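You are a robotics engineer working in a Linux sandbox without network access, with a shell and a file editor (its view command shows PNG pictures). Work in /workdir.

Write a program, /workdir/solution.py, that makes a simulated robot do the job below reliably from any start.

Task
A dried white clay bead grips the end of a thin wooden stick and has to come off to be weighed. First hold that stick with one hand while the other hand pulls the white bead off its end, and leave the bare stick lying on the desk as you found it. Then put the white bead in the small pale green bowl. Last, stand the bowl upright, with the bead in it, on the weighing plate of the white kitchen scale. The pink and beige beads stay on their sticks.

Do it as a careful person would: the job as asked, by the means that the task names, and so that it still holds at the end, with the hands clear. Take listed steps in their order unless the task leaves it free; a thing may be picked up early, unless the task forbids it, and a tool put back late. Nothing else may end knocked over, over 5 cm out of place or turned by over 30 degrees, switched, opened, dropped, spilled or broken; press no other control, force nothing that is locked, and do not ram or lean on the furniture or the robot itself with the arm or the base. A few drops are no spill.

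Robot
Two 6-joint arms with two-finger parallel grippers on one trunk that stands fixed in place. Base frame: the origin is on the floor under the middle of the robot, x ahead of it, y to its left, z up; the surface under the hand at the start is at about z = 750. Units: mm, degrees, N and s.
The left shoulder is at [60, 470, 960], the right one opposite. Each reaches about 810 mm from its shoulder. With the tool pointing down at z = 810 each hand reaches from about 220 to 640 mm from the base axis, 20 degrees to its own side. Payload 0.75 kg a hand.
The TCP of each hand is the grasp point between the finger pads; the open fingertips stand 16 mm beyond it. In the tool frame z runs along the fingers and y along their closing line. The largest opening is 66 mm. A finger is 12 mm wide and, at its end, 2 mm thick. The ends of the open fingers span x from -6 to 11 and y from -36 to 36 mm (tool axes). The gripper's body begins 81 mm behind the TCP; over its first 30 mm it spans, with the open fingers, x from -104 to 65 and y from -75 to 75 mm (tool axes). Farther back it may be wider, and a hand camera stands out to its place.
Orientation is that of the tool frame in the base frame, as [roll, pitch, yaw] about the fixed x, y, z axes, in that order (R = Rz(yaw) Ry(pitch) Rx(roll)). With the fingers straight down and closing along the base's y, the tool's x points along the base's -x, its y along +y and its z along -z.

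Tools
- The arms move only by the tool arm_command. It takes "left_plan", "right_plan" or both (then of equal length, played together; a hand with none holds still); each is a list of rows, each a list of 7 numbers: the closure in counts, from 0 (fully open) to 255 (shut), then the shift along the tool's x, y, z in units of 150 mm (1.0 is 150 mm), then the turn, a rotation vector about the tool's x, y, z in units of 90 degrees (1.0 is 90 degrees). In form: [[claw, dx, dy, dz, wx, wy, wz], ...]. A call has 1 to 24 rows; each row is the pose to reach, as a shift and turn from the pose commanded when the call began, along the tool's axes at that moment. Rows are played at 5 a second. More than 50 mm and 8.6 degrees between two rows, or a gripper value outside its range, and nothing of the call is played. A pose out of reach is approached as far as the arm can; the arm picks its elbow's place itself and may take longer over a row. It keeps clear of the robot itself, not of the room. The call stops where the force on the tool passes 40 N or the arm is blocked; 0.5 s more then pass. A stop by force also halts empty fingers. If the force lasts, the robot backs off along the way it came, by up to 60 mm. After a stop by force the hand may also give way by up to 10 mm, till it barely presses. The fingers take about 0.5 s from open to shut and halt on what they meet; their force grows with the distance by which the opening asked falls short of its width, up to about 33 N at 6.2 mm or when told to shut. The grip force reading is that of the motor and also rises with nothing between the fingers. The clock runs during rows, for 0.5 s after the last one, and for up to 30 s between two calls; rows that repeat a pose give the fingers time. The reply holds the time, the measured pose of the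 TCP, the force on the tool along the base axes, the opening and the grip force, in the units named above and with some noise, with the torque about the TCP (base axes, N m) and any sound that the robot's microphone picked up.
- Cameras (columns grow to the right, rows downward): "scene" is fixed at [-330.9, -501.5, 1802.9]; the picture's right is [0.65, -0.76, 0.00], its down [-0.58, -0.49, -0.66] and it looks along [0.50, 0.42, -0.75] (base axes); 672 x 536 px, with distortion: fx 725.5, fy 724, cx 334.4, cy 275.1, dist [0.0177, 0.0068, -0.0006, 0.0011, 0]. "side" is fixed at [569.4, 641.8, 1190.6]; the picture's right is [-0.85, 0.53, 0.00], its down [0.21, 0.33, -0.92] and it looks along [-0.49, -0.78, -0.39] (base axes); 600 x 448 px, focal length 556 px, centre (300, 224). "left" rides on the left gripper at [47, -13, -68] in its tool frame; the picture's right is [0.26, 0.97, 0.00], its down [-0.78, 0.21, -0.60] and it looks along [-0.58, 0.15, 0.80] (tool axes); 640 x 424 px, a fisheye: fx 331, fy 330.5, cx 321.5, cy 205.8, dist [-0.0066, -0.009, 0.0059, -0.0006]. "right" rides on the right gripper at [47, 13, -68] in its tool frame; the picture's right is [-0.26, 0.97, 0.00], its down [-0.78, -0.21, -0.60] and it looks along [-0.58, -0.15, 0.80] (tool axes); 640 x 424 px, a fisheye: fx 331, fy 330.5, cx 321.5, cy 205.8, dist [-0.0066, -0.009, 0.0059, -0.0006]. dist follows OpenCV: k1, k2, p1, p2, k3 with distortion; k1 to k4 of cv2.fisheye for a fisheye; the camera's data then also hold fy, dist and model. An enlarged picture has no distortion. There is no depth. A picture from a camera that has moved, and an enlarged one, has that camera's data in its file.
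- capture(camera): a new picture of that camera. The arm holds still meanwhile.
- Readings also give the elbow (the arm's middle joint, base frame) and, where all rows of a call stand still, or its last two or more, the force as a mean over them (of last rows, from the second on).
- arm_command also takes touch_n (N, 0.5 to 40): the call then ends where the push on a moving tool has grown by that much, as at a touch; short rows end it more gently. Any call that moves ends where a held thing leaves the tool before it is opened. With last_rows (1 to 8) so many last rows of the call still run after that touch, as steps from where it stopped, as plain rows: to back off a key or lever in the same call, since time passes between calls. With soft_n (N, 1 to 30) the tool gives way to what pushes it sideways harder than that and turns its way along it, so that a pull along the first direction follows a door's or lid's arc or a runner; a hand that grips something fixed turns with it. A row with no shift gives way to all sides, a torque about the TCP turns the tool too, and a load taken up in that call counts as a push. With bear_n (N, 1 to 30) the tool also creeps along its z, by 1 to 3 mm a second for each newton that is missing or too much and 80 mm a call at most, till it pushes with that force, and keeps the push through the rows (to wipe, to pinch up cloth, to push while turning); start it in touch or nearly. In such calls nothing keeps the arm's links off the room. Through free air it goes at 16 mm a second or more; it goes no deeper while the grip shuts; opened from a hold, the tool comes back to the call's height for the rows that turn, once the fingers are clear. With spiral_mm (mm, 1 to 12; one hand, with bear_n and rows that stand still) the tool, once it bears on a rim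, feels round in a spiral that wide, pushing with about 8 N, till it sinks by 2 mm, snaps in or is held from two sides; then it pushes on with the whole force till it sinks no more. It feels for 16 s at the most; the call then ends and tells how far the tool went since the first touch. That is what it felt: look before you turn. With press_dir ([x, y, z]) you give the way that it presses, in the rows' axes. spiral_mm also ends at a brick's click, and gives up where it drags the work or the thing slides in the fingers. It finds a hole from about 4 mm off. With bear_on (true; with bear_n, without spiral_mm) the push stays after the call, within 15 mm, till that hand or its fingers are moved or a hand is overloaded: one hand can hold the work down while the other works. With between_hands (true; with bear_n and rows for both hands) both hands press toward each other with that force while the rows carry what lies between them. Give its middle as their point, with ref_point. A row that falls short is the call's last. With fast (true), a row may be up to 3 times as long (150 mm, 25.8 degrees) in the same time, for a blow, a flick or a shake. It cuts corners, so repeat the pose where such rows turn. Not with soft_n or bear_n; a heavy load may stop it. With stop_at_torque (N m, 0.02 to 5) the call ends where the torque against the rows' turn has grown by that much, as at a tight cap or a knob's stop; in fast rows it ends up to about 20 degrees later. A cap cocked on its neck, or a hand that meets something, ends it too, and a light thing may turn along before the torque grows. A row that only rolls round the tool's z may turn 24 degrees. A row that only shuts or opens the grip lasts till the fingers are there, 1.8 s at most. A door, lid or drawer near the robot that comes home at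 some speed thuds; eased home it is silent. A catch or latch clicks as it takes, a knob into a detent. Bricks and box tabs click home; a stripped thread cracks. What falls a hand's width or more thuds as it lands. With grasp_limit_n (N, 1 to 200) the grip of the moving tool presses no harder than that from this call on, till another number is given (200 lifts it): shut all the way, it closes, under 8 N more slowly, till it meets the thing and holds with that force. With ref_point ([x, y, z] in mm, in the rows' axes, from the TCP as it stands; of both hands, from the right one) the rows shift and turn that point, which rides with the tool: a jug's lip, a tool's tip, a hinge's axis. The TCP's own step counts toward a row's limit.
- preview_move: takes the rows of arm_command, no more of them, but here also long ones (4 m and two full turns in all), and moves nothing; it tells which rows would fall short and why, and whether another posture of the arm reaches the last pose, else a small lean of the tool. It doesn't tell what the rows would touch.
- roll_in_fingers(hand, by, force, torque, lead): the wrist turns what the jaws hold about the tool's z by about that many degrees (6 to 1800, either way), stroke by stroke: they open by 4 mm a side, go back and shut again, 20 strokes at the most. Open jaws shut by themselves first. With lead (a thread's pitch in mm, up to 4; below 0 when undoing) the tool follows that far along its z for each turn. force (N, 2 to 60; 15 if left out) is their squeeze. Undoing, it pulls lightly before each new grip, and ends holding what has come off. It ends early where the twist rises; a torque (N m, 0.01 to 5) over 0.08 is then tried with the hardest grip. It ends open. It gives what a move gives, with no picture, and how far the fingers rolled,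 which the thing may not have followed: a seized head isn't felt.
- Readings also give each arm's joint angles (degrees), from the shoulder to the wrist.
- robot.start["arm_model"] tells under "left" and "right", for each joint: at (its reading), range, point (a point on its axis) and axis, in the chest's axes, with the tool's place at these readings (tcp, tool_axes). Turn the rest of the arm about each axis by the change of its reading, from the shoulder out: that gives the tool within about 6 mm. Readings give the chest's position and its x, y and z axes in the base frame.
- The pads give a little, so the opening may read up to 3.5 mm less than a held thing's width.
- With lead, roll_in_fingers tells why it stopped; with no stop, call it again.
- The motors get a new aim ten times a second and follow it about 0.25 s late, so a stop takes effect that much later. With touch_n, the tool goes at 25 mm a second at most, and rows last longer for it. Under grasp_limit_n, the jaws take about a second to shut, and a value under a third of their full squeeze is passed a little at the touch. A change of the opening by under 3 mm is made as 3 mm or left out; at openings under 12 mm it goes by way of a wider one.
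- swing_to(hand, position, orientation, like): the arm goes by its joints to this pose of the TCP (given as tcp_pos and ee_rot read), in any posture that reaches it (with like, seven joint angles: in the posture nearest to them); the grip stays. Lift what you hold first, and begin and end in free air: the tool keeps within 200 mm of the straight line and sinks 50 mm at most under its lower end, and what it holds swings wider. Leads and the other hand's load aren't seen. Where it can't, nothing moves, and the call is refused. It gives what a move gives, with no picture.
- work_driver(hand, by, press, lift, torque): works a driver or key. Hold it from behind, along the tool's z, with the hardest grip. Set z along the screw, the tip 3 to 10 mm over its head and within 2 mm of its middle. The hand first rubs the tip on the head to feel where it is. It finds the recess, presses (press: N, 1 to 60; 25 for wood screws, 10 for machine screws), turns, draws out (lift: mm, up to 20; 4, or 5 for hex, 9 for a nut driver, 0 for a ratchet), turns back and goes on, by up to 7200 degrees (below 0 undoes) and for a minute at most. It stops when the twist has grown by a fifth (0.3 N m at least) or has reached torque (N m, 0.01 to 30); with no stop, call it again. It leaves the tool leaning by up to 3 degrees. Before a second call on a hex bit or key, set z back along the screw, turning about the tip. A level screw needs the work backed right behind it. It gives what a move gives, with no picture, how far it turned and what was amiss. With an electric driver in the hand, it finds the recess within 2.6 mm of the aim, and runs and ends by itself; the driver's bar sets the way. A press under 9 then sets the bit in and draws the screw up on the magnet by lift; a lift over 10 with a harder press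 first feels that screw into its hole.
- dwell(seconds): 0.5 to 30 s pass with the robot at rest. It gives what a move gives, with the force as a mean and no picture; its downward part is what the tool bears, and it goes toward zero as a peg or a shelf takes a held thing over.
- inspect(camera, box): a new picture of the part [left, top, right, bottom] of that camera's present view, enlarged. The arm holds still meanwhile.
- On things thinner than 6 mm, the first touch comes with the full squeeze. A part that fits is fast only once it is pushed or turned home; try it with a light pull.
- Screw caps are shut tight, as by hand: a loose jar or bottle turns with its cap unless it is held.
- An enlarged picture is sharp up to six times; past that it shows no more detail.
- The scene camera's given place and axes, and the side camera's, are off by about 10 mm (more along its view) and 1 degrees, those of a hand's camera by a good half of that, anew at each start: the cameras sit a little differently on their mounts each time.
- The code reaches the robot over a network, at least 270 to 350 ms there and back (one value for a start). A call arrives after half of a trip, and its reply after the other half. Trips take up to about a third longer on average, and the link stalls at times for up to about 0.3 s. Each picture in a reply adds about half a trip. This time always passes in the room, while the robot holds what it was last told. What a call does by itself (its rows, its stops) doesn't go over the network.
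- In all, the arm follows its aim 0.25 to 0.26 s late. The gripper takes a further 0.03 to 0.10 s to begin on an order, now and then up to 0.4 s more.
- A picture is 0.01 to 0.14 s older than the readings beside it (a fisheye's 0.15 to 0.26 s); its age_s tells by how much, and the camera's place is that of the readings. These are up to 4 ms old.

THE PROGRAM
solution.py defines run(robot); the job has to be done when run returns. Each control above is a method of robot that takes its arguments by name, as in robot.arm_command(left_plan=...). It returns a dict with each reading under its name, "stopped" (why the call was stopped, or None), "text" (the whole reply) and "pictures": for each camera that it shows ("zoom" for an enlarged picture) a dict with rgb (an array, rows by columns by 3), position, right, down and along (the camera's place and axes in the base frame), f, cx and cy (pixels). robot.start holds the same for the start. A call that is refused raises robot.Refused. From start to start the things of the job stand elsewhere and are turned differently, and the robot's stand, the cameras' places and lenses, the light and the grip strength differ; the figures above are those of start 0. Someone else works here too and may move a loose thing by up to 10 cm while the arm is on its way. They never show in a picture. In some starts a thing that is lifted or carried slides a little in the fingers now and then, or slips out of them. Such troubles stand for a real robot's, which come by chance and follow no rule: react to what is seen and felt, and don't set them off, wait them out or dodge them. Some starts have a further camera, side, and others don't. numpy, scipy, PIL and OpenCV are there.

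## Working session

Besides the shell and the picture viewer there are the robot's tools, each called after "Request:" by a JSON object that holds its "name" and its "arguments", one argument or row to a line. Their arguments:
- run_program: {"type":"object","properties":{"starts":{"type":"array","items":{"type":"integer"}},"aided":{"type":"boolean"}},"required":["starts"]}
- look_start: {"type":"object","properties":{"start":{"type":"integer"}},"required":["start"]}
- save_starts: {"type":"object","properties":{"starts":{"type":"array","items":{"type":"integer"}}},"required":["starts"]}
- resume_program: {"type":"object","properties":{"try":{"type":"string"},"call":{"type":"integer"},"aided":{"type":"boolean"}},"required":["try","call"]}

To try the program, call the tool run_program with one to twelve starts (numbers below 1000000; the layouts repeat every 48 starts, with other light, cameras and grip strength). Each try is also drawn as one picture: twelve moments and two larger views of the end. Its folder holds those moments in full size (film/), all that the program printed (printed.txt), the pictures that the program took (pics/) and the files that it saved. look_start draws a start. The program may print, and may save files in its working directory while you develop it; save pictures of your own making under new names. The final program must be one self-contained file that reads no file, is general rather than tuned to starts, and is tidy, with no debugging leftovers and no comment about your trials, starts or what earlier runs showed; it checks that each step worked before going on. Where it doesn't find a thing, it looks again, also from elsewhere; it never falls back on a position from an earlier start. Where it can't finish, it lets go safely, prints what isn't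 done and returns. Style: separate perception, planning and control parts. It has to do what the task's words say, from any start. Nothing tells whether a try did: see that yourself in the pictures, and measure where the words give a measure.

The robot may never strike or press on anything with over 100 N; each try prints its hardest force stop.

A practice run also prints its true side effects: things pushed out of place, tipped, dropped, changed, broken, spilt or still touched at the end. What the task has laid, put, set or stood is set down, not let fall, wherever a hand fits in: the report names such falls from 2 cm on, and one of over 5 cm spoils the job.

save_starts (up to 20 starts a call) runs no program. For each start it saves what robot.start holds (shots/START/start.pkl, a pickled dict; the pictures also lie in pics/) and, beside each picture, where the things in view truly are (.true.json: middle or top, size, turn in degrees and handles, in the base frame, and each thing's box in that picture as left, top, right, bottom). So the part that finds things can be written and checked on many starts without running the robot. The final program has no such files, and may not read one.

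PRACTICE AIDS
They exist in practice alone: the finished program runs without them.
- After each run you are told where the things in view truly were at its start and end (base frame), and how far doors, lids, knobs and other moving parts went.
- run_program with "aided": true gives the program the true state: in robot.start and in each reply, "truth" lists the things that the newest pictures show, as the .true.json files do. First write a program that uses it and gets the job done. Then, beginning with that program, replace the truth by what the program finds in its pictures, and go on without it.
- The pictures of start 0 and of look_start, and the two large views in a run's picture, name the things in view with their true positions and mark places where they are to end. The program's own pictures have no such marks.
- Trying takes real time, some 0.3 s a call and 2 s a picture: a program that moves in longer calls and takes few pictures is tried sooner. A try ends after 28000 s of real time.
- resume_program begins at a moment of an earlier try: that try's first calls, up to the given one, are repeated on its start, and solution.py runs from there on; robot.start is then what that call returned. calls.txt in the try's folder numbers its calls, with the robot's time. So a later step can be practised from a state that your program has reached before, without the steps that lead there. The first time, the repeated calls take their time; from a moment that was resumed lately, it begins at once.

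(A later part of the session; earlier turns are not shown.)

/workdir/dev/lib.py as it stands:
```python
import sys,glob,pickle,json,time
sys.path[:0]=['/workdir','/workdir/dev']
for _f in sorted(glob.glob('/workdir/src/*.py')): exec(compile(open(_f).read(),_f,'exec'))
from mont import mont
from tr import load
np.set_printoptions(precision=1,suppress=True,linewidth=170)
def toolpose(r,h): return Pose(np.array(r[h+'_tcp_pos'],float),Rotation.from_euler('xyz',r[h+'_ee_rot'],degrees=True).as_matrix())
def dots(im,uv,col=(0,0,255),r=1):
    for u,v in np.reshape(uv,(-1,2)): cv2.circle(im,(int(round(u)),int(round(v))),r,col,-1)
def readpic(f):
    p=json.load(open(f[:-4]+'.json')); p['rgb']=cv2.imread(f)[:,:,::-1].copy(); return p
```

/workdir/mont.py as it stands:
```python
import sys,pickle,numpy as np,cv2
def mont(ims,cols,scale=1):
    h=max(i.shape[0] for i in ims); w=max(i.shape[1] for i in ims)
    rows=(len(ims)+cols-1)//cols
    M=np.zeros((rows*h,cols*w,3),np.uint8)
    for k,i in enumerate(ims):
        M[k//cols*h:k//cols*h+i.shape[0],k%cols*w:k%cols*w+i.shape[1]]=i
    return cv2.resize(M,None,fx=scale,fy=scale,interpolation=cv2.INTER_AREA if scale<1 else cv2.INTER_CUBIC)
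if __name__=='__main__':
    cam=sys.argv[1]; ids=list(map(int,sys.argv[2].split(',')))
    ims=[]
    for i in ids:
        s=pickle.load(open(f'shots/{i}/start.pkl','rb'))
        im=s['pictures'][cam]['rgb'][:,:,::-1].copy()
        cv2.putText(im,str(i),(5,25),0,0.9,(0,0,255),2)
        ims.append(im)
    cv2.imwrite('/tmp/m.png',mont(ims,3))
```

```bash
cd /workdir; cat src/e_scout.py src/f_job.py
```

```text
class Scout:
    """Moves the hands' cameras to find things, and remembers where they were seen."""

    def __init__(self, motion, cameras):
        self.motion, self.arms, self.cameras = motion, motion.arms, cameras
        self.seen = {}
        self.view = None

    def note(self, thing, point):
        """Remember a place where the thing ought to be."""
        self.seen[thing.name] = Sighting(point, 0.0, 0.0)

    def place_of(self, thing):
        return self.seen[thing.name].p

    def look(self, hand, thing, point, radius):
        self.view = self.cameras.view(hand)
        if thing is WHITE_SCALE:
            self.view.hide(bowl_hull(self.place_of(GREEN_BOWL)))
        sighting = sight(self.view, thing, point, radius)
        if sighting:
            self.seen[thing.name] = sighting
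        return sighting

    def leads(self, thing):
        """Places to look: where the thing was, what the fixed cameras suggest, all over."""
        z = DESK_Z + thing.pattern.height
        if thing.name in self.seen:
            yield np.minimum(self.place_of(thing), [np.inf, np.inf, z + SCALE_HEIGHT])
        for camera in self.cameras.fixed:
            rough = search(self.cameras.view(camera), thing.pattern, WORK_AREA, z)
            if rough.score > 0.1:
                yield rough.p
        yield from ground_grid(((280, 480), (-320, 321)), z, 160.0).swapaxes(0, 1).reshape(-1, 3)

    def overlook(self, hand, point):
        """Take the hand's camera to where it sees the surroundings of this point."""
        arm = self.arms[hand]
        depth, slant = (110.0, 0.25) if arm.grips(THICK) else (165.0, 0.47)
        pose = viewpoint(hand, pointing_down(homeward(hand, point)), point, depth, arm.pose, slant)
        self.make_room(hand)
        self.lift(hand)
        if not arm.grips(THIN):
            self.motion.grip(hand, FULL_OPENING)
        self.motion.move({hand: pose})

    def find(self, thing, hand=None):
        """Look for the thing with this hand's camera, or with the nearer one."""
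        for point in self.leads(thing):
            looker = hand or handiest(point)
            if stretch(looker, point) < 800:
                self.overlook(looker, point)
                sighting = self.look(looker, thing, point, 120)
                if sighting:
                    return sighting
        raise Setback("the %s is not to be seen" % thing.name)

    def close_in(self, hand, thing, sighting, axes_for, depths):
        """Look from nearer and nearer, while the thing stays put; None if it is lost to sight."""
        stage = 0
        for _ in range(len(depths) + 6):
            self.motion.move({hand: viewpoint(hand, axes_for(sighting), sighting.p,
                                              depths[stage], self.arms[hand].pose)})
            latest = self.look(hand, thing, sighting.p, 35 + depths[stage] / 2)
            if not latest:
                return None
            change, sighting = span(latest.p, sighting.p), latest
            if change < 3 + depths[stage] / 10:
                stage += 1
            elif change > 15:
                stage = 0
            if stage == len(depths):
                return sighting
        raise Setback("the %s does not stay in one place" % thing.name)

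    def approach(self, hand, thing, axes_for, depths):
        """Close in on the thing where it was last seen, or else where it is found anew."""
        self.make_room(hand)
        self.lift(hand)
        sighting = (self.close_in(hand, thing, self.seen[thing.name], axes_for, depths)
                    or self.close_in(hand, thing, self.find(thing, hand), axes_for, depths))
        expect(sighting, "the %s went out of sight" % thing.name)
        return sighting

    def scale_from_afar(self, point):
        """The weighing plate's place by the scene camera; good for telling changes only."""
        view = self.cameras.view("scene")
        scale = sight(view, WHITE_SCALE, point, 160)
        return scale and scale._replace(p=view.along_ray(scale.p, point[2]))

    def lift(self, hand):
        self.motion.rise(hand, BEAD_CARRY_Z + 3 if self.arms[hand].grips(THICK) else TRAVEL_Z)

    def make_room(self, hand):
        """Take the other hand to its own side."""
        other = OTHER[hand]
        arm = self.arms[other]
        goal = waiting_pose(other, arm.pose) if arm.grips(THICK) else rest_pose(other)
        if span(arm.pose.p, goal.p) > 20:
            self.lift(other)
            self.motion.move({other: goal})


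# ======================================================================================
# The job
# ======================================================================================

MOST_SETBACKS = 10
PLATE_Z = DESK_Z + SCALE_HEIGHT
# A stick on the desk: the point under its middle, and the way that its pointed end lies.
Lie = namedtuple("Lie", "middle heading")
# The hands' poses when both had hold, and the direction in which the bead comes off.
Pull = namedtuple("Pull", "left right axis")
# The bowl in a hand: the rim's centre in the tool frame; the hand's axes, the rim's height
# and the point under the bowl when it was taken; the point that it is over now.
Hold = namedtuple("Hold", "hand seat R height origin spot")


class Job:
    """The steps of the job. Each starts from whatever a failed attempt has left behind."""

    def __init__(self, robot):
        self.motion = Motion(robot)
        self.arms = self.motion.arms
        self.scout = Scout(self.motion, Cameras(robot, self.arms))
        self.steps = {self.pull_bead: "pull the white bead off its stick",
                      self.return_stick: "lay the bare stick where it was",
                      self.put_bead: "put the bead in the bowl",
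                      self.weigh_bowl: "stand the bowl on the scale"}
        self.done = set()
        self.stick_taken = False
        self.stick_home = self.bead_in_left = self.pull = self.hold = self.scale_mark = None

    def run(self):
        setbacks = 0
        while self.left_to_do() and setbacks < MOST_SETBACKS:
            step = self.left_to_do()[0]
            if self.attempt("put the bowl back", self.put_bowl_back) \
                    and self.attempt(self.steps[step], step):
                self.done.add(step)
            else:
                setbacks += 1
        self.attempt("put the bowl back", self.put_bowl_back)
        for hand in self.arms:
            self.attempt("let go", self.let_go, hand)
        for hand in self.arms:
            self.attempt("take the hands away", self.scout.make_room, hand)
        for step in self.left_to_do():
            print("Not done: %s." % self.steps[step])

    def left_to_do(self):
        return [step for step in self.steps if step not in self.done]

    @staticmethod
    def attempt(purpose, action, *arguments):
        try:
            action(*arguments)
            return True
        except Setback as setback:
            print("While trying to %s: %s." % (purpose, setback))
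            return False

    def let_go(self, hand):
        """Lower whatever the hand still holds till it rests, and open the fingers."""
        arm = self.arms[hand]
        if arm.grips(THIN):
            self.motion.touch_down(hand, arm.pose, arm.pose.p[2] - DESK_Z)
            self.motion.grip(hand, arm.opening + 14)
            self.motion.move({hand: backed(arm.pose, 35)}, GENTLE)

    # ---- The stick -----------------------------------------------------------------

    def lie_of(self, thing, stick):
        if thing is THREADED_STICK:
            return Lie(stick.p + STICK_LENGTH / 2 * level(stick.heading) - BEAD_RADIUS * UP,
                       stick.heading)
        carried = level(self.stick_home.heading) + level(90.0)
        return Lie(at_height(stick.p, self.stick_home.middle[2]),
                   stick.heading + 180 * (level(stick.heading) @ carried < 0))

    def pick_stick(self, thing):
        """Take the stick, which has just been seen, by its middle with the left hand."""
        arm = self.arms["left"]

        def grasp(stick):
            return stick_grasp("left", *self.lie_of(thing, stick), arm.pose)

        self.motion.grip("left", 40)
        stick = self.scout.approach("left", thing, lambda stick: grasp(stick).R, (70.0, 42.0))
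        pose = grasp(stick)
        self.motion.grip("left", 20)
        self.motion.move({"left": backed(pose, 14)}, CAREFUL, within=2)
        self.motion.touch_down("left", pose)
        self.bead_in_left = to_tool(arm.pose, stick.p)
        if not self.stick_taken:
            self.stick_home = self.lie_of(thing, stick)
        self.scout.note(STICK, self.stick_home.middle)
        self.motion.grip("left", 0)
        expect(arm.grips(THIN), "the fingers missed the stick")
        self.stick_taken = True
        self.motion.move({"left": shifted(pose, 28 * UP)}, GENTLE)

    def lay_stick(self):
        arm = self.arms["left"]
        pose = stick_grasp("left", *self.stick_home, arm.pose)
        self.motion.move({"left": shifted(pose, 36 * UP)}, CAREFUL)
        self.motion.move({"left": shifted(pose, 12 * UP)}, CAREFUL, within=3)
        expect(arm.grips(THIN), "the stick slipped out of the fingers")
        self.motion.touch_down("left", pose)
        self.motion.grip("left", 14)
        self.motion.move({"left": shifted(pose, 25 * UP)}, GENTLE)

    def stick_is_home(self):
        lie = self.lie_of(STICK, self.scout.find(STICK, "left"))
        return (span(lie.middle, self.stick_home.middle) < 25
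                and abs(wrap(lie.heading - self.stick_home.heading)) < 15)

    def return_stick(self):
        if not self.arms["left"].grips(THIN):
            if self.stick_is_home():
                return
            self.pick_stick(STICK)
        self.lay_stick()
        expect(self.stick_is_home(), "the stick does not lie as it did")

    # ---- The pull ------------------------------------------------------------------

    def take_bead(self):
        """Offer the bead to the right hand and grip it; False if it has left the stick."""
        left, right = self.arms["left"], self.arms["right"]
        meeting = meeting_point(self.stick_home.middle)
        self.motion.grip("right", 44)
        self.motion.move({"left": holding_pose(self.bead_in_left, meeting),
                          "right": backed(pulling_pose(meeting), 130)}, within=5)
        expect(left.grips(THIN), "the stick slipped out of the fingers")
        bead = self.scout.close_in("right", WHITE_BEAD, Sighting(meeting, 0.0, 0.0),
                                   lambda bead: pulling_pose(bead.p).R, (70.0, 36.0, 22.0))
        expect(left.grips(THIN), "the stick slipped out of the fingers")
        if not bead and self.pull:
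            return False
        if not bead or np.linalg.norm(bead.p - meeting) > 27:
            self.scout.make_room("left")
            self.lay_stick()
            raise Setback("the stick has slid in the fingers")
        self.motion.move({"right": pulling_pose(bead.p)}, GENTLE, within=1.5)
        self.pull = Pull(left.pose, right.pose,
                         left.pose.R @ unit(self.bead_in_left - STICK_SEAT))
        self.motion.grip("right", 0)
        expect(right.grips(THICK), "the fingers missed the bead")
        return True

    def catch_stick(self):
        """Bring a stick that went along with the bead back between the left fingers."""
        self.motion.grip("left", 24)
        self.motion.move({"left": backed(self.pull.left, -4),
                          "right": shifted(self.pull.right, 45 * self.pull.axis)}, CAREFUL)
        self.motion.move({"right": self.pull.right}, GENTLE, within=2)
        self.motion.grip("left", 0)
        return self.arms["left"].grips(THIN)

    def draw_bead(self):
        left, right = self.arms["left"], self.arms["right"]

        def parted():
            return (right.pose.p - self.pull.right.p
                    - left.pose.p + self.pull.left.p) @ self.pull.axis > 22

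        for travel in (32, 60, 90):
            if not parted():
                self.motion.move({"right": shifted(self.pull.right, travel * self.pull.axis)},
                                 GENTLE, touching=True)
        expect(parted(), "the bead sits too tight")
        self.scout.make_room("left")
        expect(right.grips(THICK) and left.grips(THIN), "a hand lost its hold in the pull")

    def pull_bead(self):
        left, right = self.arms["left"], self.arms["right"]
        if GREEN_BOWL.name not in self.scout.seen:
            self.scout.find(GREEN_BOWL, "right")
        if right.grips(THICK):
            on_stick = left.grips(THIN) or self.catch_stick()
        else:
            if not left.grips(THIN):
                self.scout.find(THREADED_STICK, "left")
                self.pick_stick(THREADED_STICK)
            on_stick = self.take_bead()
        if on_stick:
            self.draw_bead()

    # ---- The bead ------------------------------------------------------------------

    def fetch_bead(self):
        """Pick up the loose bead; gives the hand, or None if the bead lies in the bowl."""
        bead, bowl = self.scout.find(WHITE_BEAD), self.scout.find(GREEN_BOWL)
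        if span(bead.p, bowl.p) < BOWL_RADIUS - BEAD_RADIUS:
            return None
        hand = handiest(bead.p, bowl.p)
        if stretch(hand, bead.p, bowl.p) > BOWL_REACH or self.floor_under(bowl.p)[2] > DESK_Z:
            self.relay_bowl(handiest(bowl.p), bead.p)
            hand = handiest(bead.p)
        arm = self.arms[hand]

        def grasp(bead):
            return bead_grasp(hand, bead.p + 5 * UP, arm.pose, self.scout.place_of(GREEN_BOWL))

        bead = self.scout.approach(hand, WHITE_BEAD, lambda bead: grasp(bead).R, (110.0,))
        if self.scout.look(hand, THREADED_STICK, bead.p, 10):
            self.done.clear()
            raise Setback("the bead is still on its stick")
        self.motion.grip(hand, 40)
        pose = grasp(self.scout.approach(hand, WHITE_BEAD, lambda bead: grasp(bead).R,
                                         (60.0, 36.0)))
        self.motion.move({hand: backed(pose, 20)}, CAREFUL, within=2)
        self.motion.move({hand: pose}, GENTLE)
        self.motion.grip(hand, 0)
        expect(arm.grips(THICK), "the fingers missed the bead")
        return hand

    def put_bead(self):
        hand = next((hand for hand, arm in self.arms.items() if arm.grips(THICK)), None)
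        hand = hand or self.fetch_bead()
        if hand is None:
            return
        arm = self.arms[hand]

        def inside(bowl):
            depth = BOWL_HEIGHT - BOWL_FLOOR - BEAD_RADIUS - 5
            return bead_grasp(hand, bowl.p - depth * bowl.normal, arm.pose)

        bowl = self.scout.approach(hand, GREEN_BOWL, lambda bowl: inside(bowl).R, (32.0,))
        pose = inside(bowl)
        self.motion.move({hand: shifted(pose, 30 * UP)}, CAREFUL, within=3)
        self.motion.move({hand: pose}, GENTLE)
        latest = measure_bowl(self.scout.cameras.view(hand), bowl.p)
        expect(latest.score > 0.15 and span(latest.p, bowl.p) < 14, "the bowl was moved")
        self.motion.grip(hand, 30)
        self.motion.move({hand: shifted(pose, 45 * UP)}, CAREFUL)
        self.check_bowl(hand)

    # ---- The bowl ------------------------------------------------------------------

    def check_bowl(self, hand=None):
        """Look down at the bowl; if the bead is not in it, that step has to be done again."""
        bowl = self.scout.find(GREEN_BOWL, hand)
        middle = bowl.p - (BOWL_HEIGHT - BOWL_FLOOR - BEAD_RADIUS) * UP
        self.scout.note(WHITE_BEAD, middle)
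        if not sight(self.scout.view, WHITE_BEAD, middle, 22):
            self.done.discard(self.put_bead)
            raise Setback("the bead is not in the bowl")
        return bowl

    def floor_under(self, point):
        scale = self.scout.seen.get(WHITE_SCALE.name)
        if scale and scale_distance(*((point - scale.p) @ turn(scale.heading * UP))[:2]) < 0:
            return at_height(point, PLATE_Z)
        return at_height(point, DESK_Z)

    def pick_bowl(self, hand):
        """Pinch the bowl's wall and lift it a little."""
        arm = self.arms[hand]
        bowl = self.scout.approach(hand, GREEN_BOWL,
                                   lambda bowl: rim_grasp(hand, bowl, arm.pose).R, (110.0, 55.0))
        self.motion.grip(hand, 22)
        self.motion.move({hand: backed(rim_grasp(hand, bowl, arm.pose), 32)}, CAREFUL, within=2.5)
        latest = self.scout.look(hand, GREEN_BOWL, bowl.p, 40)
        expect(latest and span(latest.p, bowl.p) < 7, "the bowl was moved")
        self.motion.move({hand: rim_grasp(hand, latest, arm.pose)}, GENTLE, within=2)
        seat, floor = to_tool(arm.pose, latest.p), self.floor_under(latest.p)
        self.hold = Hold(hand, seat, arm.pose.R, latest.p[2] - floor[2], floor, floor)
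        self.motion.grip(hand, 0)
        expect(arm.grips(THIN), "the fingers missed the bowl")
        self.hover_bowl(floor)
        expect(np.linalg.norm(self.hold.seat - seat) < 10, "the bowl has slid in the fingers")

    def standing_pose(self):
        """The pose in which the held bowl stands on the point that it is over."""
        hand, seat, R, height, _, spot = self.hold
        return bowl_placing(hand, R, seat, spot + height * UP, self.arms[hand].pose)

    def hover_bowl(self, spot):
        """Bring the bowl just above this point, and see how it sits in the fingers there."""
        hand, arm = self.hold.hand, self.arms[self.hold.hand]
        self.hold = self.hold._replace(spot=spot)
        self.motion.move({hand: shifted(self.standing_pose(), CARRY_GAP * UP)}, CAREFUL, within=4)
        expect(arm.grips(THIN), "the bowl slipped out of the fingers")
        held = measure_bowl(self.scout.cameras.view(hand), to_base(arm.pose, self.hold.seat))
        if held.score > 0.25:
            self.hold = self.hold._replace(seat=to_tool(arm.pose, held.p))

    def carry_bowl(self, spot):
        """Carry the bowl to above this point, low for as long as possible."""
        start = self.hold.spot
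        if spot[2] > start[2]:
            share = max(0.0, 1 - 170 / span(start, spot))
            near = at_height(start + share * (spot - start), start[2])
            if share:
                self.hover_bowl(near)
            self.hover_bowl(at_height(near, spot[2]))
        self.hover_bowl(spot)

    def set_bowl_down(self):
        hand, arm = self.hold.hand, self.arms[self.hold.hand]
        self.motion.touch_down(hand, self.standing_pose())
        self.scout.note(GREEN_BOWL, to_base(arm.pose, self.hold.seat))
        self.motion.grip(hand, 18)
        self.hold = None
        self.motion.move({hand: backed(arm.pose, 45)}, GENTLE)

    def put_bowl_back(self):
        """After a setback: stand a bowl that is still held where it was, or note where it fell."""
        if not self.hold:
            return
        arm = self.arms[self.hold.hand]
        if arm.grips(THIN):
            self.carry_bowl(self.hold.origin)
            self.set_bowl_down()
        else:
            rim = to_base(arm.pose, self.hold.seat)
            self.scout.note(GREEN_BOWL, self.floor_under(rim) + BOWL_HEIGHT * UP)
            self.hold = None

    def relay_bowl(self, hand, *obstacles):
        """Stand the bowl on bare desk where both hands reach it."""
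        middle, heading = self.stick_home
        spots = relay_spots(self.scout.place_of(GREEN_BOWL),
                            [*obstacles, *(middle + u * level(heading) for u in (-40, 0, 40))])
        expect(spots, "there is no place to hand the bowl over")
        self.scout.overlook(hand, spots[0])
        view = self.scout.cameras.view(hand)
        bare = [min(bare_desk(view, spot, BOWL_RADIUS + 8), 0.9) for spot in spots]
        expect(max(bare) > 0.6, "the desk has no room for the bowl")
        self.pick_bowl(hand)
        self.carry_bowl(spots[int(np.argmax(bare))])
        self.set_bowl_down()

    def follow_scale(self, scale):
        """The scale's sighting, corrected if the scene camera shows that it has been moved."""
        mark, latest = self.scale_mark, self.scout.scale_from_afar(scale.p)
        if mark and latest and span(latest.p, mark.p) > 10:
            scale = scale._replace(p=scale.p + latest.p - mark.p,
                                   heading=scale.heading + latest.heading - mark.heading)
            self.scout.seen[WHITE_SCALE.name], self.scale_mark = scale, latest
        return scale

    def weigh_bowl(self):
        if stretch("left", self.check_bowl().p) > BOWL_REACH:
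            self.relay_bowl("right")
            self.check_bowl("right")
        if WHITE_SCALE.name not in self.scout.seen:
            self.scale_mark = self.scout.scale_from_afar(self.scout.find(WHITE_SCALE, "left").p)
        scale = self.scout.seen[WHITE_SCALE.name]
        self.pick_bowl("left")
        self.carry_bowl(at_height(scale.p, PLATE_Z))
        scale = self.follow_scale(scale)
        if span(scale.p, self.hold.spot) > 0:
            self.carry_bowl(at_height(scale.p, PLATE_Z))
        self.set_bowl_down()
        bowl = self.check_bowl("left")
        self.scout.view.hide(bowl_hull(bowl.p))
        plate = measure_scale(self.scout.view, scale)
        if plate.score < 0.25:
            del self.scout.seen[WHITE_SCALE.name]
            raise Setback("the scale is not where it was")
        self.scout.seen[WHITE_SCALE.name] = plate
        expect(span(bowl.p, plate.p) < 22 and angle_between(bowl.normal, UP) < 12,
               "the bowl does not stand on the plate's middle")


def run(robot):
    Job(robot).run()
```

```bash
cd /workdir; cat dev/debug.py dev/replay.py dev/show.py; ls runs/010_start8; cat runs/010_start8/log.txt | cut -c1-220
```

```text
# ---- debugging only ----
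import pickle, sys, traceback, builtins
np.set_printoptions(precision=1, suppress=True, linewidth=200)
LOG = []
_F = [None]
def log(*a):
    if _F[0] is None: _F[0] = open('log.txt', 'w')
    builtins.print(*a, file=_F[0], flush=True)
def print(*a):
    log('!!', *a); builtins.print('[%d]' % SPY[0].n, *a)
class Spy:
    def __init__(s, robot):
        s.r = robot; s.start = robot.start; s.Refused = robot.Refused; s.n = 0; s.last = robot.start; SPY[0] = s
    def __getattr__(s, name):
        def call(**kw):
            r = getattr(s.r, name)(**kw); s.n += 1
            if 'left_tcp_pos' in r: s.last = r
            LOG.append((s.n, name, kw, {k: v for k, v in r.items() if k != 'pictures'}))
            if r.get('stopped'): log('   STOP', s.n, r['stopped'], [r[h + '_force'] for h in SHOULDERS])
            return r
        return call
SPY = [None]
_move = Motion.move
def show(m, hands, tag):
    L = SPY[0].last
    for h in hands:
        a = m.arms[h]
        log(f"  {SPY[0].n:3d} {tag} t={L['t']:.0f} {h[0]}", a.pose.p, 'e', a.pose.p - a.aim.p, 'F', L[h + '_force'], 'w', a.opening, 'q', joints_of(h, a.pose).round().astype(int))
def move(s, goals, *a, **kw):
    _move(s, goals, *a, **kw); show(s, goals, 'mv')
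Motion.move = move
_grip = Motion.grip
def grip(s, hand, *a, **kw):
    _grip(s, hand, *a, **kw); log(f"  {SPY[0].n:3d} grip", hand, a, 'w', s.arms[hand].opening, 'g', SPY[0].last[hand + '_grasp_force'])
Motion.grip = grip
def sight(view, thing, point, radius):
    r = search(view, thing.pattern, around(point, radius), point[2]); g = thing.refine(view, r)
    ok = r.score >= thing.fit and g.score >= thing.outline and abs(g.p[2] - r.p[2]) < 28
    log(f"  {SPY[0].n:3d} {'see' if ok else 'MISS'} {thing.name}", g.p, 'h %.1f fit %.2f out %.2f' % (g.heading, r.score, g.score), g.normal[:2] * 57, '' if ok else r.p)
    return g if ok else None
def _wrap(name):
    f = globals()[name]
    def w(*a):
        g = f(*a)
        if sys._getframe(1).f_code.co_name in ('hover_bowl', 'put_bead', 'weigh_bowl'): log(f"  {SPY[0].n:3d} {name}", g.p, 'd', g.p - (a[1].p if hasattr(a[1], 'p') else a[1]), 'out %.2f' % g.score, g.normal[:2] * 57)
        return g
    globals()[name] = w
_wrap('measure_bowl'); _wrap('measure_scale')
def _trace(cls, name):
    f = getattr(cls, name)
    def w(s, *a):
        log('>>', name, *[getattr(x, 'name', x) for x in a]); return f(s, *a)
    setattr(cls, name, w)
for _n in 'pull_bead return_stick put_bead weigh_bowl take_bead draw_bead catch_stick fetch_bead relay_bowl pick_bowl carry_bowl set_bowl_down lay_stick'.split(): _trace(Job, _n)
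_run = run
def run(robot):
    pickle.dump({k: v for k, v in robot.start.items() if k != 'pictures'}, open('start.pkl', 'wb'))
    try: _run(Spy(robot))
    finally: pickle.dump(LOG, open('log.pkl', 'wb'))
exec(open('/workdir/dev/lib.py').read())
cv2.setNumThreads(1)
def replay(run):
    """yields (call number, camera, picture file, view-maker)"""
    L=pickle.load(open(run+'/log.pkl','rb'))
    files=[f for f in sorted(glob.glob(run+'/pics/*.png')) if not f.split('/')[-1].startswith('000')]
    start=dict(pickle.load(open('/workdir/shots/%d/start.pkl'%(int(run.split('start')[1])%48),'rb')))
    import os
    if os.path.exists(run+'/start.pkl'): start=pickle.load(open(run+'/start.pkl','rb'))
    start['pictures']={f.split('_')[-1][:-4]:readpic(f) for f in glob.glob(run+'/pics/000*.png')}
    class R:
        def capture(s,camera): return {'pictures':{camera:s.pic}}
    r=R(); r.start=start
    arms={h:Arm(h,start) for h in SHOULDERS}; cams=Cameras(r,arms); k=0
    for n,name,kw,rep in L:
        if name=='arm_command':
            for h,a in arms.items():
                a.read(rep)
                if h+'_plan' in kw: a.claw=round(kw[h+'_plan'][-1][0])
        elif name=='capture':
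            r.pic=readpic(files[k]); assert files[k].endswith(kw['camera']+'.png')
            yield n,kw['camera'],files[k],cams.view(kw['camera']),r.pic,arms
            k+=1
def truth(i):
    return load(i%48)[1]
import sys,cv2,glob,numpy as np
sys.path.insert(0,'/workdir')
from mont import mont
d=sys.argv[1]; cols=int(sys.argv[2]); sc=float(sys.argv[3])
ims=[]
for n in sys.argv[4:]:
    for f in sorted(glob.glob(f'{d}/pics/{n}*.png')):
        im=cv2.imread(f); cv2.putText(im,f.split('/')[-1][:-4],(5,25),0,0.8,(0,0,255),2); ims.append(im)
cv2.imwrite('/tmp/m.png',mont(ims,cols,sc))
calls.txt
film
film.png
log.pkl
log.txt
pics
printed.txt
solution.py
start.pkl
>> pull_bead
    2 mv t=3 l [309.4 336.8 931.3] e [-0.6 -1.6  1.3] F [11.9, -7.9, 1.0] w 66.0 q [-28 -87 114   0  63   0]
    2 grip right (66.0,) w 66.0 g 0.0
    3 mv t=6 r [ 282.5 -271.8  948.2] e [0.2 0.7 0.2] F [10.0, 10.1, 0.9] w 66.0 q [ 42 -86 109   0  66   0]
    4 see bowl [ 328.3 -223.8  777. ] h 0.0 fit 0.75 out 1.00 [0.7 3.4] 
    6 mv t=11 r [ 309.7 -337.5  929.9] e [-0.3  0.9 -0.1] F [0.1, 2.7, 7.3] w 66.0 q [ 28 -87 114   1  63  -1]
    6 grip left (66.0,) w 66.0 g 0.1
    7 mv t=14 l [270.3 103.6 920.1] e [ 0.7  2.7 -4.4] F [-7.6, 14.4, -3.2] w 66.0 q [-60 -62  83   1  69   0]
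    8 see stick with the white bead [297.1  83.1 754.6] h 22.1 fit 0.81 out 1.00 [0. 0.] 
    9 grip left (40,) w 40.0 g 0.0
   10 mv t=20 l [308.4  86.6 823.3] e [-0.3 -1.2 -1.3] F [-9.5, 13.1, 2.5] w 40.0 q [-57 -48  81   0  57 -79]
   11 see stick with the white bead [297.6  78.4 757.2] h 21.9 fit 0.56 out 1.00 [0. 0.] 
   12 mv t=23 l [315.2  86.  799.8] e [-0.4  0.4  0.6] F [-8.9, 12.2, 4.5] w 40.0 q [-56 -45  80   0  55 -78]
   13 see stick with the white bead [298.2  78.  757.5] h 21.9 fit 0.78 out 1.00 [0. 0.] 
   14 grip left (20,) w 20.0 g 0.0
   15 mv t=28 l [337.1  93.8 777. ] e [-0.8 -0.2 -0. ] F [-9.9, 12.6, 5.1] w 20.0 q [-54 -41  79   0  52 -75]
   16 mv t=29 l [338.1  92.8 764.8] e [ 0.2 -1.2  3.8] F [0.4, -1.6, 13.9] w 20.9 q [-54 -40  79   0  50 -75]
   18 grip left (0,) w 2.6 g 22.6
   19 mv t=34 l [338.4  94.5 786.8] e [ 0.5  0.5 -4.2] F [2.9, -5.3, -8.7] w 2.6 q [-53 -42  79   0  53 -75]
>> take_bead
   20 grip right (44,) w 44.0 g 0.1
   21 mv t=41 l [341.3  81.  797.6] e [ 0.2  0.7 -0.5] F [11.9, -9.5, -7.3] w 2.6 q [-46 -49  96 -47  29 -97]
   21 mv t=41 r [341.  -50.3 909.5] e [ 1.  -2.  -3.6] F [-8.8, -11.3, 2.0] w 44.0 q [ 46 -60  92  47  37 103]
   22 mv t=43 r [341.  -16.2 857.1] e [ 1.  -1.6 -1.5] F [-8.2, -11.0, 4.3] w 44.0 q [ 49 -51  89  53  31  98]
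   23 see white bead [327.4  40.7 804.7] h 0.0 fit 0.86 out 0.93 [0. 0.] 
   24 mv t=45 r [327.7 -13.7 848.9] e [ 0.3  0.2 -1.4] F [11.4, 11.7, -5.0] w 44.0 q [ 51 -50  91  57  29  95]
   25 see white bead [326.9  42.6 804.1] h 0.0 fit 0.88 out 0.93 [0. 0.] 
   26 mv t=46 r [326.8   3.2 819.3] e [-0.1 -0.1  1.2] F [-7.7, -11.0, 6.1] w 44.0 q [ 52 -45  88  62  26  90]
   27 see white bead [327.6  43.6 806.2] h 0.0 fit 0.91 out 0.92 [0. 0.] 
   28 mv t=48 r [327.9  10.8 806.6] e [ 0.3  0.1 -0.7] F [-7.4, -11.1, 7.1] w 44.0 q [ 53 -43  86  63  26  89]
   29 see white bead [327.8  43.9 806.8] h 0.0 fit 0.91 out 0.90 [0. 0.] 
   30 mv t=51 r [328.   38.5 806.8] e [ 0.2 -0.6 -0.6] F [-9.3, -14.3, 4.2] w 44.0 q [ 55 -39  80  56  27  99]
   31 grip right (0,) w 16.5 g 22.8
>> draw_bead
   32 mv t=55 r [324.7  13.  820.3] e [-2.6  1.  -4.4] F [9.4, 14.0, -7.5] w 16.3 q [ 53 -44  86  57  27  96]
   33 mv t=58 r [ 325.4 -211.5  814.3] e [-1.6  2.4 -0.2] F [8.9, 10.7, -8.1] w 16.3 q [ 44 -59 104   0  46  89]
>> return_stick
>> lay_stick
   34 mv t=64 l [338.6  94.  802.1] e [0.7 0.  3.1] F [-10.2, 14.7, 2.7] w 2.9 q [-54 -44  78   0  56 -76]
   35 mv t=65 l [337.5  93.3 775.9] e [-0.4 -0.7  0.9] F [1.7, -2.0, 6.4] w 2.9 q [-54 -41  79   0  52 -75]
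   36 mv t=67 l [337.9  92.7 764.2] e [-0.  -1.3  3.2] F [1.0, -1.3, 11.3] w 2.9 q [-54 -40  79   0  50 -75]
   38 grip left (14,) w 13.6 g 0.1
   39 mv t=71 l [337.4  93.8 785.3] e [-0.5 -0.2 -2.7] F [0.1, -2.0, -9.1] w 13.9 q [-54 -42  79   0  53 -75]
   40 mv t=73 l [336.4  95.1 832.8] e [-1.   1.3 -2.2] F [0.5, 0.3, -8.9] w 13.9 q [-54 -47  77   0  60 -75]
   41 grip left (66.0,) w 65.3 g 0.0
   42 mv t=79 l [297.8 142.5 914.2] e [-0.2 -0.8  2.2] F [10.9, -13.1, -2.6] w 65.3 q [-54 -65  89   0  66  -1]
   43 see bare stick [330.3  95.8 747. ] h 21.4 fit 0.84 out 0.84 [0. 0.] 
>> put_bead
   44 mv t=82 l [309.5 337.2 932.2] e [-0.5 -1.2  2.2] F [11.0, -7.1, -0.5] w 65.3 q [-27 -88 114  -1  63   1]
   45 mv t=83 r [ 342.6 -239.4  810.3] e [-0.6  0.7  1.3] F [1.2, 3.0, 5.6] w 16.3 q [ 39 -60 106   0  44  87]
   46 see bowl [ 326.5 -212.   779.8] h 0.0 fit 0.48 out 0.40 [0.7 0.5] 
   47 mv t=85 r [ 342.2 -229.7  811.7] e [ 0.4 -1.9 -0.1] F [-9.3, -9.6, 2.0] w 16.3 q [ 40 -59 104   0  46  86]
   48 see bowl [ 327.4 -212.   780.4] h 0.0 fit 0.51 out 0.41 [1.1 1.1] 
   49 mv t=87 r [ 330.5 -214.6  803.5] e [ 1.  -0.   0.1] F [1.2, -0.8, 5.5] w 16.3 q [ 43 -58 104   0  44  89]
   50 mv t=89 r [ 329.8 -213.7  774.6] e [0.3 0.9 1.2] F [4.9, 1.6, 6.2] w 16.3 q [ 44 -54 104   0  39  89]
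   51 measure_bowl [ 327.6 -209.2  780. ] d [ 0.2  2.8 -0.4] out 0.38 [1.1 1.6]
   52 grip right (30,) w 30.4 g 0.1
   53 mv t=93 r [ 327.6 -214.5  816.2] e [-1.9  0.1 -2.2] F [-1.2, -1.3, -8.9] w 30.4 q [ 44 -60 103   0  47  90]
   54 mv t=95 r [ 327.2 -214.7  834.8] e [-0.4 -0.2 -0.2] F [-1.0, -0.4, -9.4] w 30.4 q [ 44 -62 103   0  50  90]
   55 grip right (66.0,) w 66.0 g 0.0
   56 mv t=100 r [ 282.1 -256.4  946.4] e [-0.3 -1.   1. ] F [9.3, 8.3, -3.8] w 66.0 q [ 44 -84 107   0  67   0]
   57 see bowl [ 329.8 -223.4  777.8] h 0.0 fit 0.66 out 1.00 [0.2 3.2] 
   57 see white bead [ 334.3 -234.5  774. ] h 0.0 fit 0.76 out 0.96 [0. 0.] 
>> weigh_bowl
   57 grip right (66.0,) w 66.0 g 0.0
   58 mv t=102 r [ 283.6 -264.   943.7] e [-0.1  1.5  0.9] F [9.5, 10.3, 0.3] w 66.0 q [ 43 -85 109   0  66   0]
   59 see bowl [ 328.9 -223.3  777.6] h 0.0 fit 0.66 out 1.00 [0.6 3.5] 
   59 see white bead [ 335.  -233.8  770.2] h 0.0 fit 0.75 out 1.00 [0. 0.] 
>> relay_bowl right
   59 grip right (66.0,) w 66.0 g 0.0
   60 mv t=105 r [ 244.8 -164.5  913.9] e [ 1.9 -0.8 -1.1] F [-6.6, -12.3, -0.9] w 66.0 q [ 59 -73 100   0  63   0]
>> pick_bowl right
   62 mv t=108 r [ 336.3 -248.3  883.1] e [-2.1  1.7 -0.9] F [1.4, 0.6, 6.4] w 66.0 q [ 31 -72 108  19  52  10]
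   63 see bowl [ 320.9 -215.   777.4] h 0.0 fit 0.61 out 0.81 [2.1 1.8] 
   64 mv t=110 r [ 338.4 -231.   830.5] e [-0.7 -0.6  0.9] F [3.0, 0.0, 5.8] w 66.0 q [ 33 -65 111  24  40  15]
   65 see bowl [ 321.1 -210.3  777.8] h 0.0 fit 0.60 out 0.73 [2.3 1.4] 
   66 grip right (22,) w 22.4 g 0.0
   67 mv t=114 r [ 326.7 -257.2  808.7] e [1.2 1.9 0.4] F [10.0, 7.6, -5.0] w 22.4 q [ 30 -65 117  28  35   7]
   68 see bowl [ 319.2 -207.3  776.9] h 0.0 fit 0.48 out 0.51 [2.3 0.8] 
   69 mv t=117 r [ 321.7 -247.5  775.7] e [-0.8 -0.5 -0.7] F [2.0, -0.7, 6.4] w 22.4 q [ 31 -59 117  35  29   2]
   70 grip right (0,) w 4.8 g 21.9
   71 mv t=120 r [ 321.  -246.5  793.9] e [-0.7  1.  -0.8] F [-2.3, 0.6, -11.7] w 4.0 q [ 31 -62 117  32  32   4]
   72 measure_bowl [ 318.1 -208.1  793.4] d [ 0.1 -1.8 -2. ] out 0.39 [1.5 1.6]
>> carry_bowl [ 275. -110.  750.]
   73 mv t=123 r [ 292.4 -147.8  794.9] e [ 2.  -2.5 -1.8] F [-8.9, -10.4, 3.5] w 4.0 q [ 46 -55 104  26  39   7]
   74 measure_bowl [ 277.7 -112.2  793.8] d [ 0.4  0.2 -0.2] out 0.38 [0.8 2.2]
>> set_bowl_down
   75 mv t=125 r [ 291.1 -145.7  776.9] e [ 1.1 -0.3  1.1] F [3.6, 1.1, 6.3] w 4.0 q [ 47 -52 104  28  36   4]
   76 mv t=127 r [ 291.2 -145.4  776.5] e [1.2 0.  3.7] F [-0.2, -2.6, 11.4] w 4.0 q [ 47 -52 104  28  36   4]
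   78 grip right (18,) w 17.8 g 0.0
   79 mv t=132 r [ 296.7 -158.   818.1] e [-0.5 -0.8 -1.5] F [6.8, 8.4, -8.1] w 17.8 q [ 45 -59 104  24  43   7]
   80 mv t=133 r [ 297.1 -157.7  835.2] e [0.4 0.3 0.2] F [-1.9, -0.2, -10.2] w 17.8 q [ 45 -61 103  23  45   8]
   81 grip right (66.0,) w 65.8 g 0.0
   82 mv t=138 r [ 244.6 -164.3  940.7] e [ 0.6 -0.7  0.2] F [0.4, 0.1, -9.5] w 65.8 q [ 59 -75  97   0  68   1]
   83 see bowl [ 288.4 -124.   777.9] h 0.0 fit 0.63 out 1.00 [-0.5  3.6] 
   83 see white bead [ 295.8 -111.8  764.3] h 0.0 fit 0.71 out 0.99 [0. 0.] 
   85 mv t=141 r [ 309.3 -335.5  931.5] e [-0.7  2.9  1.5] F [11.3, 7.0, -0.1] w 65.8 q [ 28 -87 114   1  63  -1]
   85 grip left (66.0,) w 65.3 g 0.1
   86 mv t=143 l [277.4 314.5 933.6] e [1.9 1.7 0.6] F [10.8, -6.4, -1.0] w 65.3 q [-36 -91 117   0  63   0]
   87 see scale [324.4 307.5 763.6] h 0.1 fit 0.68 out 0.78 [0. 0.] 
   88 see scale [332.3 276.7 763. ] h -0.4 fit 0.77 out 0.78 [0. 0.] 
>> pick_bowl left
   89 mv t=149 l [302.1 -84.  872.6] e [ 0.7  2.4 -7.9] F [-12.5, 23.8, -1.6] w 65.3 q [-62 -32  44 -16  64 -36]
   90 see bowl [282.9 -96.3 777.5] h 0.0 fit 0.58 out 0.68 [ 1.6 -0.7] 
   91 mv t=151 l [299. -66. 872.] e [ -0.8   0.5 -10.1] F [12.9, -25.1, -3.1] w 65.3 q [-61 -32  44 -15  69 -37]
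   92 see bowl [281.7 -95.8 778. ] h 0.0 fit 0.62 out 0.76 [ 1.6 -1.5] 
   93 mv t=153 l [305.8 -87.4 834.7] e [ 1.6 -0.7  4.8] F [-12.4, 24.7, 1.6] w 65.3 q [-62 -25  37 -15  68 -38]
   94 see bowl [283.5 -96.9 778. ] h 0.0 fit 0.57 out 0.66 [ 1.4 -0.9] 
   95 grip left (22,) w 22.4 g 0.1
   98 mv t=159 l [304.3 -51.6 807.2] e [-0.   0.3 -0.5] F [-1.4, 0.9, -7.6] w 22.4 q [-60 -30  54 -18  58 -32]
   99 see bowl [283.6 -97.6 777.3] h 0.0 fit 0.38 out 0.38 [ 1.3 -1.3] 
  102 mv t=164 l [300.8 -62.4 778. ] e [ 0.5 -1.   1.2] F [5.2, -6.7, 7.1] w 22.2 q [-61 -26  51 -17  55 -33]
  103 grip left (0,) w 4.6 g 22.4
  105 mv t=169 l [299.6 -62.3 794.2] e [-1.2  0.1 -2.8] F [13.1, -24.7, -6.6] w 4.4 q [-61 -28  51 -17  57 -33]
  106 measure_bowl [282.8 -96.3 795.7] d [0.6 1.1 2.2] out 0.10 [0.4 0. ]
>> carry_bowl [324.4 307.5 768. ]
  108 mv t=174 l [311.8 177.  799.6] e [ 0.3 -0.3  2.6] F [1.9, -1.4, 4.9] w 4.2 q [-42 -59 111 -29  30 -19]
  109 measure_bowl [306.7 139.5 800.5] d [-1.2  1.4  1.2] out 0.19 [0.5 0.4]
  110 mv t=176 l [309.9 177.7 814.5] e [-1.6  0.4 -0.5] F [-0.9, 0.7, -11.2] w 4.2 q [-42 -61 110 -26  34 -22]
  111 measure_bowl [305.1 139.2 814.6] d [-0.5  0.4  0.8] out 0.21 [0.7 0.3]
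  112 mv t=180 l [326.2 343.4 815.4] e [-2.3 -3.1  0.4] F [13.3, -3.5, -7.1] w 4.2 q [-13 -70 124 -31  37  11]
  113 measure_bowl [320.9 303.1 815.4] d [-1.1 -1.4  0.4] out 0.13 [0.  0.1]
  114 see scale [301.5 274.2 759. ] h 180.1 fit 0.33 out 0.58 [0. 0.] 
>> carry_bowl [290.1 306.5 768. ]
  115 mv t=183 l [302.5 344.8 816.1] e [1.6 0.6 1.1] F [12.0, -2.4, -8.5] w 4.2 q [-14 -73 127 -29  38  18]
  116 measure_bowl [290.5 307.8 816.5] d [-1.6  0.7  1. ] out 0.16 [0.1 0.2]
>> set_bowl_down
  117 mv t=186 l [304.5 343.1 800.2] e [ 3.6 -1.1  6.2] F [0.6, 4.5, 24.5] w 4.4 q [-15 -69 128 -33  34  23]
  119 grip left (18,) w 18.5 g 0.0
  120 mv t=191 l [306.5 355.7 843.9] e [-0.5 -0.8  1. ] F [-1.4, -0.9, -11.6] w 18.5 q [-12 -78 127 -27  44  18]
  121 grip left (66.0,) w 66.0 g 0.1
  122 mv t=196 l [242.4 343.2 963.8] e [-0.2  2.  -0.6] F [2.3, 0.3, -9.5] w 66.0 q [ -35 -102  121    1   71   -1]
  123 see bowl [285.9 310.5 798.3] h 0.0 fit 0.62 out 0.61 [ 1.3 -1.8] 
  123 see white bead [281.2 298.  798.2] h 0.0 fit 0.75 out 1.00 [0. 0.] 
  123 measure_scale [286.4 307.  764.4] d [-3.7  0.4  0.8] out 0.97 [0. 0.]
  124 mv t=198 l [309.3 337.4 928.6] e [-0.7 -1.  -1.4] F [-10.5, 5.2, -1.1] w 66.0 q [-28 -87 114   0  63   0]
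```

```bash
cd /workdir; for d in runs/010_*; do echo == $d; grep -E "scale|MISS|!!|STOP" $d/log.txt | cut -c1-200; done
```

```text
== runs/010_start1
   65 see scale [329.1 243.1 770. ] h 1.5 fit 0.72 out 0.76 [0. 0.] 
   66 see scale [328.  267.3 783. ] h -1.4 fit 0.85 out 0.97 [0. 0.] 
   93 see scale [328.8 269.1 781.1] h -1.6 fit 0.34 out 0.81 [0. 0.] 
  102 measure_scale [327.8 241.8 769.4] d [-1.4 -1.3 -0.6] out 0.62 [0. 0.]
== runs/010_start12
   93 see scale [331.6 301.1 767.2] h 0.6 fit 0.75 out 0.93 [0. 0.] 
   94 see scale [332.1 311.8 771.1] h -1.4 fit 0.81 out 0.78 [0. 0.] 
  118 see scale [334.1 314.9 768.2] h -1.0 fit 0.39 out 0.59 [0. 0.] 
  125 measure_scale [332.1 301.8 766.8] d [ 0.5  0.7 -0.4] out 0.72 [0. 0.]
== runs/010_start2
   83 MISS white bead [ 265.4 -112.3  738.9] h 0.0 fit 0.72 out 1.00 [0. 0.] [ 257.9 -122.1  768.9]
!! While trying to stand the bowl on the scale: the bead is not in the bowl.
   89 MISS white bead [ 266.7 -112.6  738.2] h 0.0 fit 0.73 out 1.00 [0. 0.] [ 258.1 -121.9  768.8]
!! While trying to stand the bowl on the scale: the bead is not in the bowl.
   95 MISS white bead [ 265.7 -112.6  739.1] h 0.0 fit 0.74 out 1.00 [0. 0.] [ 257.8 -121.8  768.8]
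!! While trying to stand the bowl on the scale: the bead is not in the bowl.
  101 MISS white bead [ 266.1 -112.8  738.5] h 0.0 fit 0.74 out 1.00 [0. 0.] [ 258.  -122.   768.8]
!! While trying to stand the bowl on the scale: the bead is not in the bowl.
  111 see scale [321.6 206.5 766.5] h 5.4 fit 0.73 out 0.93 [0. 0.] 
  112 see scale [337.2 189.8 788.9] h 0.5 fit 0.31 out 0.75 [0. 0.] 
  134 MISS scale [329.5 185.4 769.3] h 0.1 fit 0.20 out 0.45 [0. 0.] [333.6 186.5 766.5]
  142 measure_scale [321.3 204.9 767. ] d [-0.3 -1.6  0.5] out 0.83 [0. 0.]
== runs/010_start39
   68 see scale [332.5 305.  767.2] h -1.7 fit 0.78 out 0.92 [0. 0.] 
   69 see scale [331.6 273.4 761.6] h -0.5 fit 0.59 out 0.79 [0. 0.] 
   90 see scale [329.9 273.7 760.8] h -1.1 fit 0.33 out 0.62 [0. 0.] 
   97 measure_scale [331.8 306.9 765.4] d [-0.7  1.9 -1.9] out 0.80 [0. 0.]
== runs/010_start6
   85 see scale [327.  260.8 762.7] h -6.6 fit 0.71 out 0.89 [0. 0.] 
   86 see scale [328.2 250.9 760.6] h 0.3 fit 0.76 out 0.95 [0. 0.] 
  111 see scale [328.6 251.1 760.9] h 0.4 fit 0.44 out 0.78 [0. 0.] 
  118 measure_scale [325.2 262.5 760.4] d [-1.8  1.7 -2.3] out 0.77 [0. 0.]
== runs/010_start7
   83 see scale [328.3 209.8 764.9] h -1.0 fit 0.79 out 0.88 [0. 0.] 
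   84 MISS scale [325.9 200.  773.1] h 0.5 fit 0.18 out 0.78 [0. 0.] [320.3 193.8 764.9]
  111 MISS scale [318.7 196.6 763.7] h 0.9 fit 0.13 out 0.45 [0. 0.] [324.3 197.8 764.9]
  119 measure_scale [328.6 211.5 762.7] d [ 0.3  1.7 -2.2] out 0.73 [0. 0.]
== runs/010_start8
   87 see scale [324.4 307.5 763.6] h 0.1 fit 0.68 out 0.78 [0. 0.] 
   88 see scale [332.3 276.7 763. ] h -0.4 fit 0.77 out 0.78 [0. 0.] 
  114 see scale [301.5 274.2 759. ] h 180.1 fit 0.33 out 0.58 [0. 0.] 
  123 measure_scale [286.4 307.  764.4] d [-3.7  0.4  0.8] out 0.97 [0. 0.]
== runs/010_start9
   85 see scale [476.6 202.9 765.7] h -1.4 fit 0.74 out 0.78 [0. 0.] 
   86 see scale [470.6 180.2 756.4] h 1.1 fit 0.85 out 0.76 [0. 0.] 
  111 see scale [470.7 179.5 756.8] h 1.0 fit 0.47 out 0.56 [0. 0.] 
  118 measure_scale [475.  203.2 764.4] d [-1.6  0.3 -1.3] out 0.70 [0. 0.]
```

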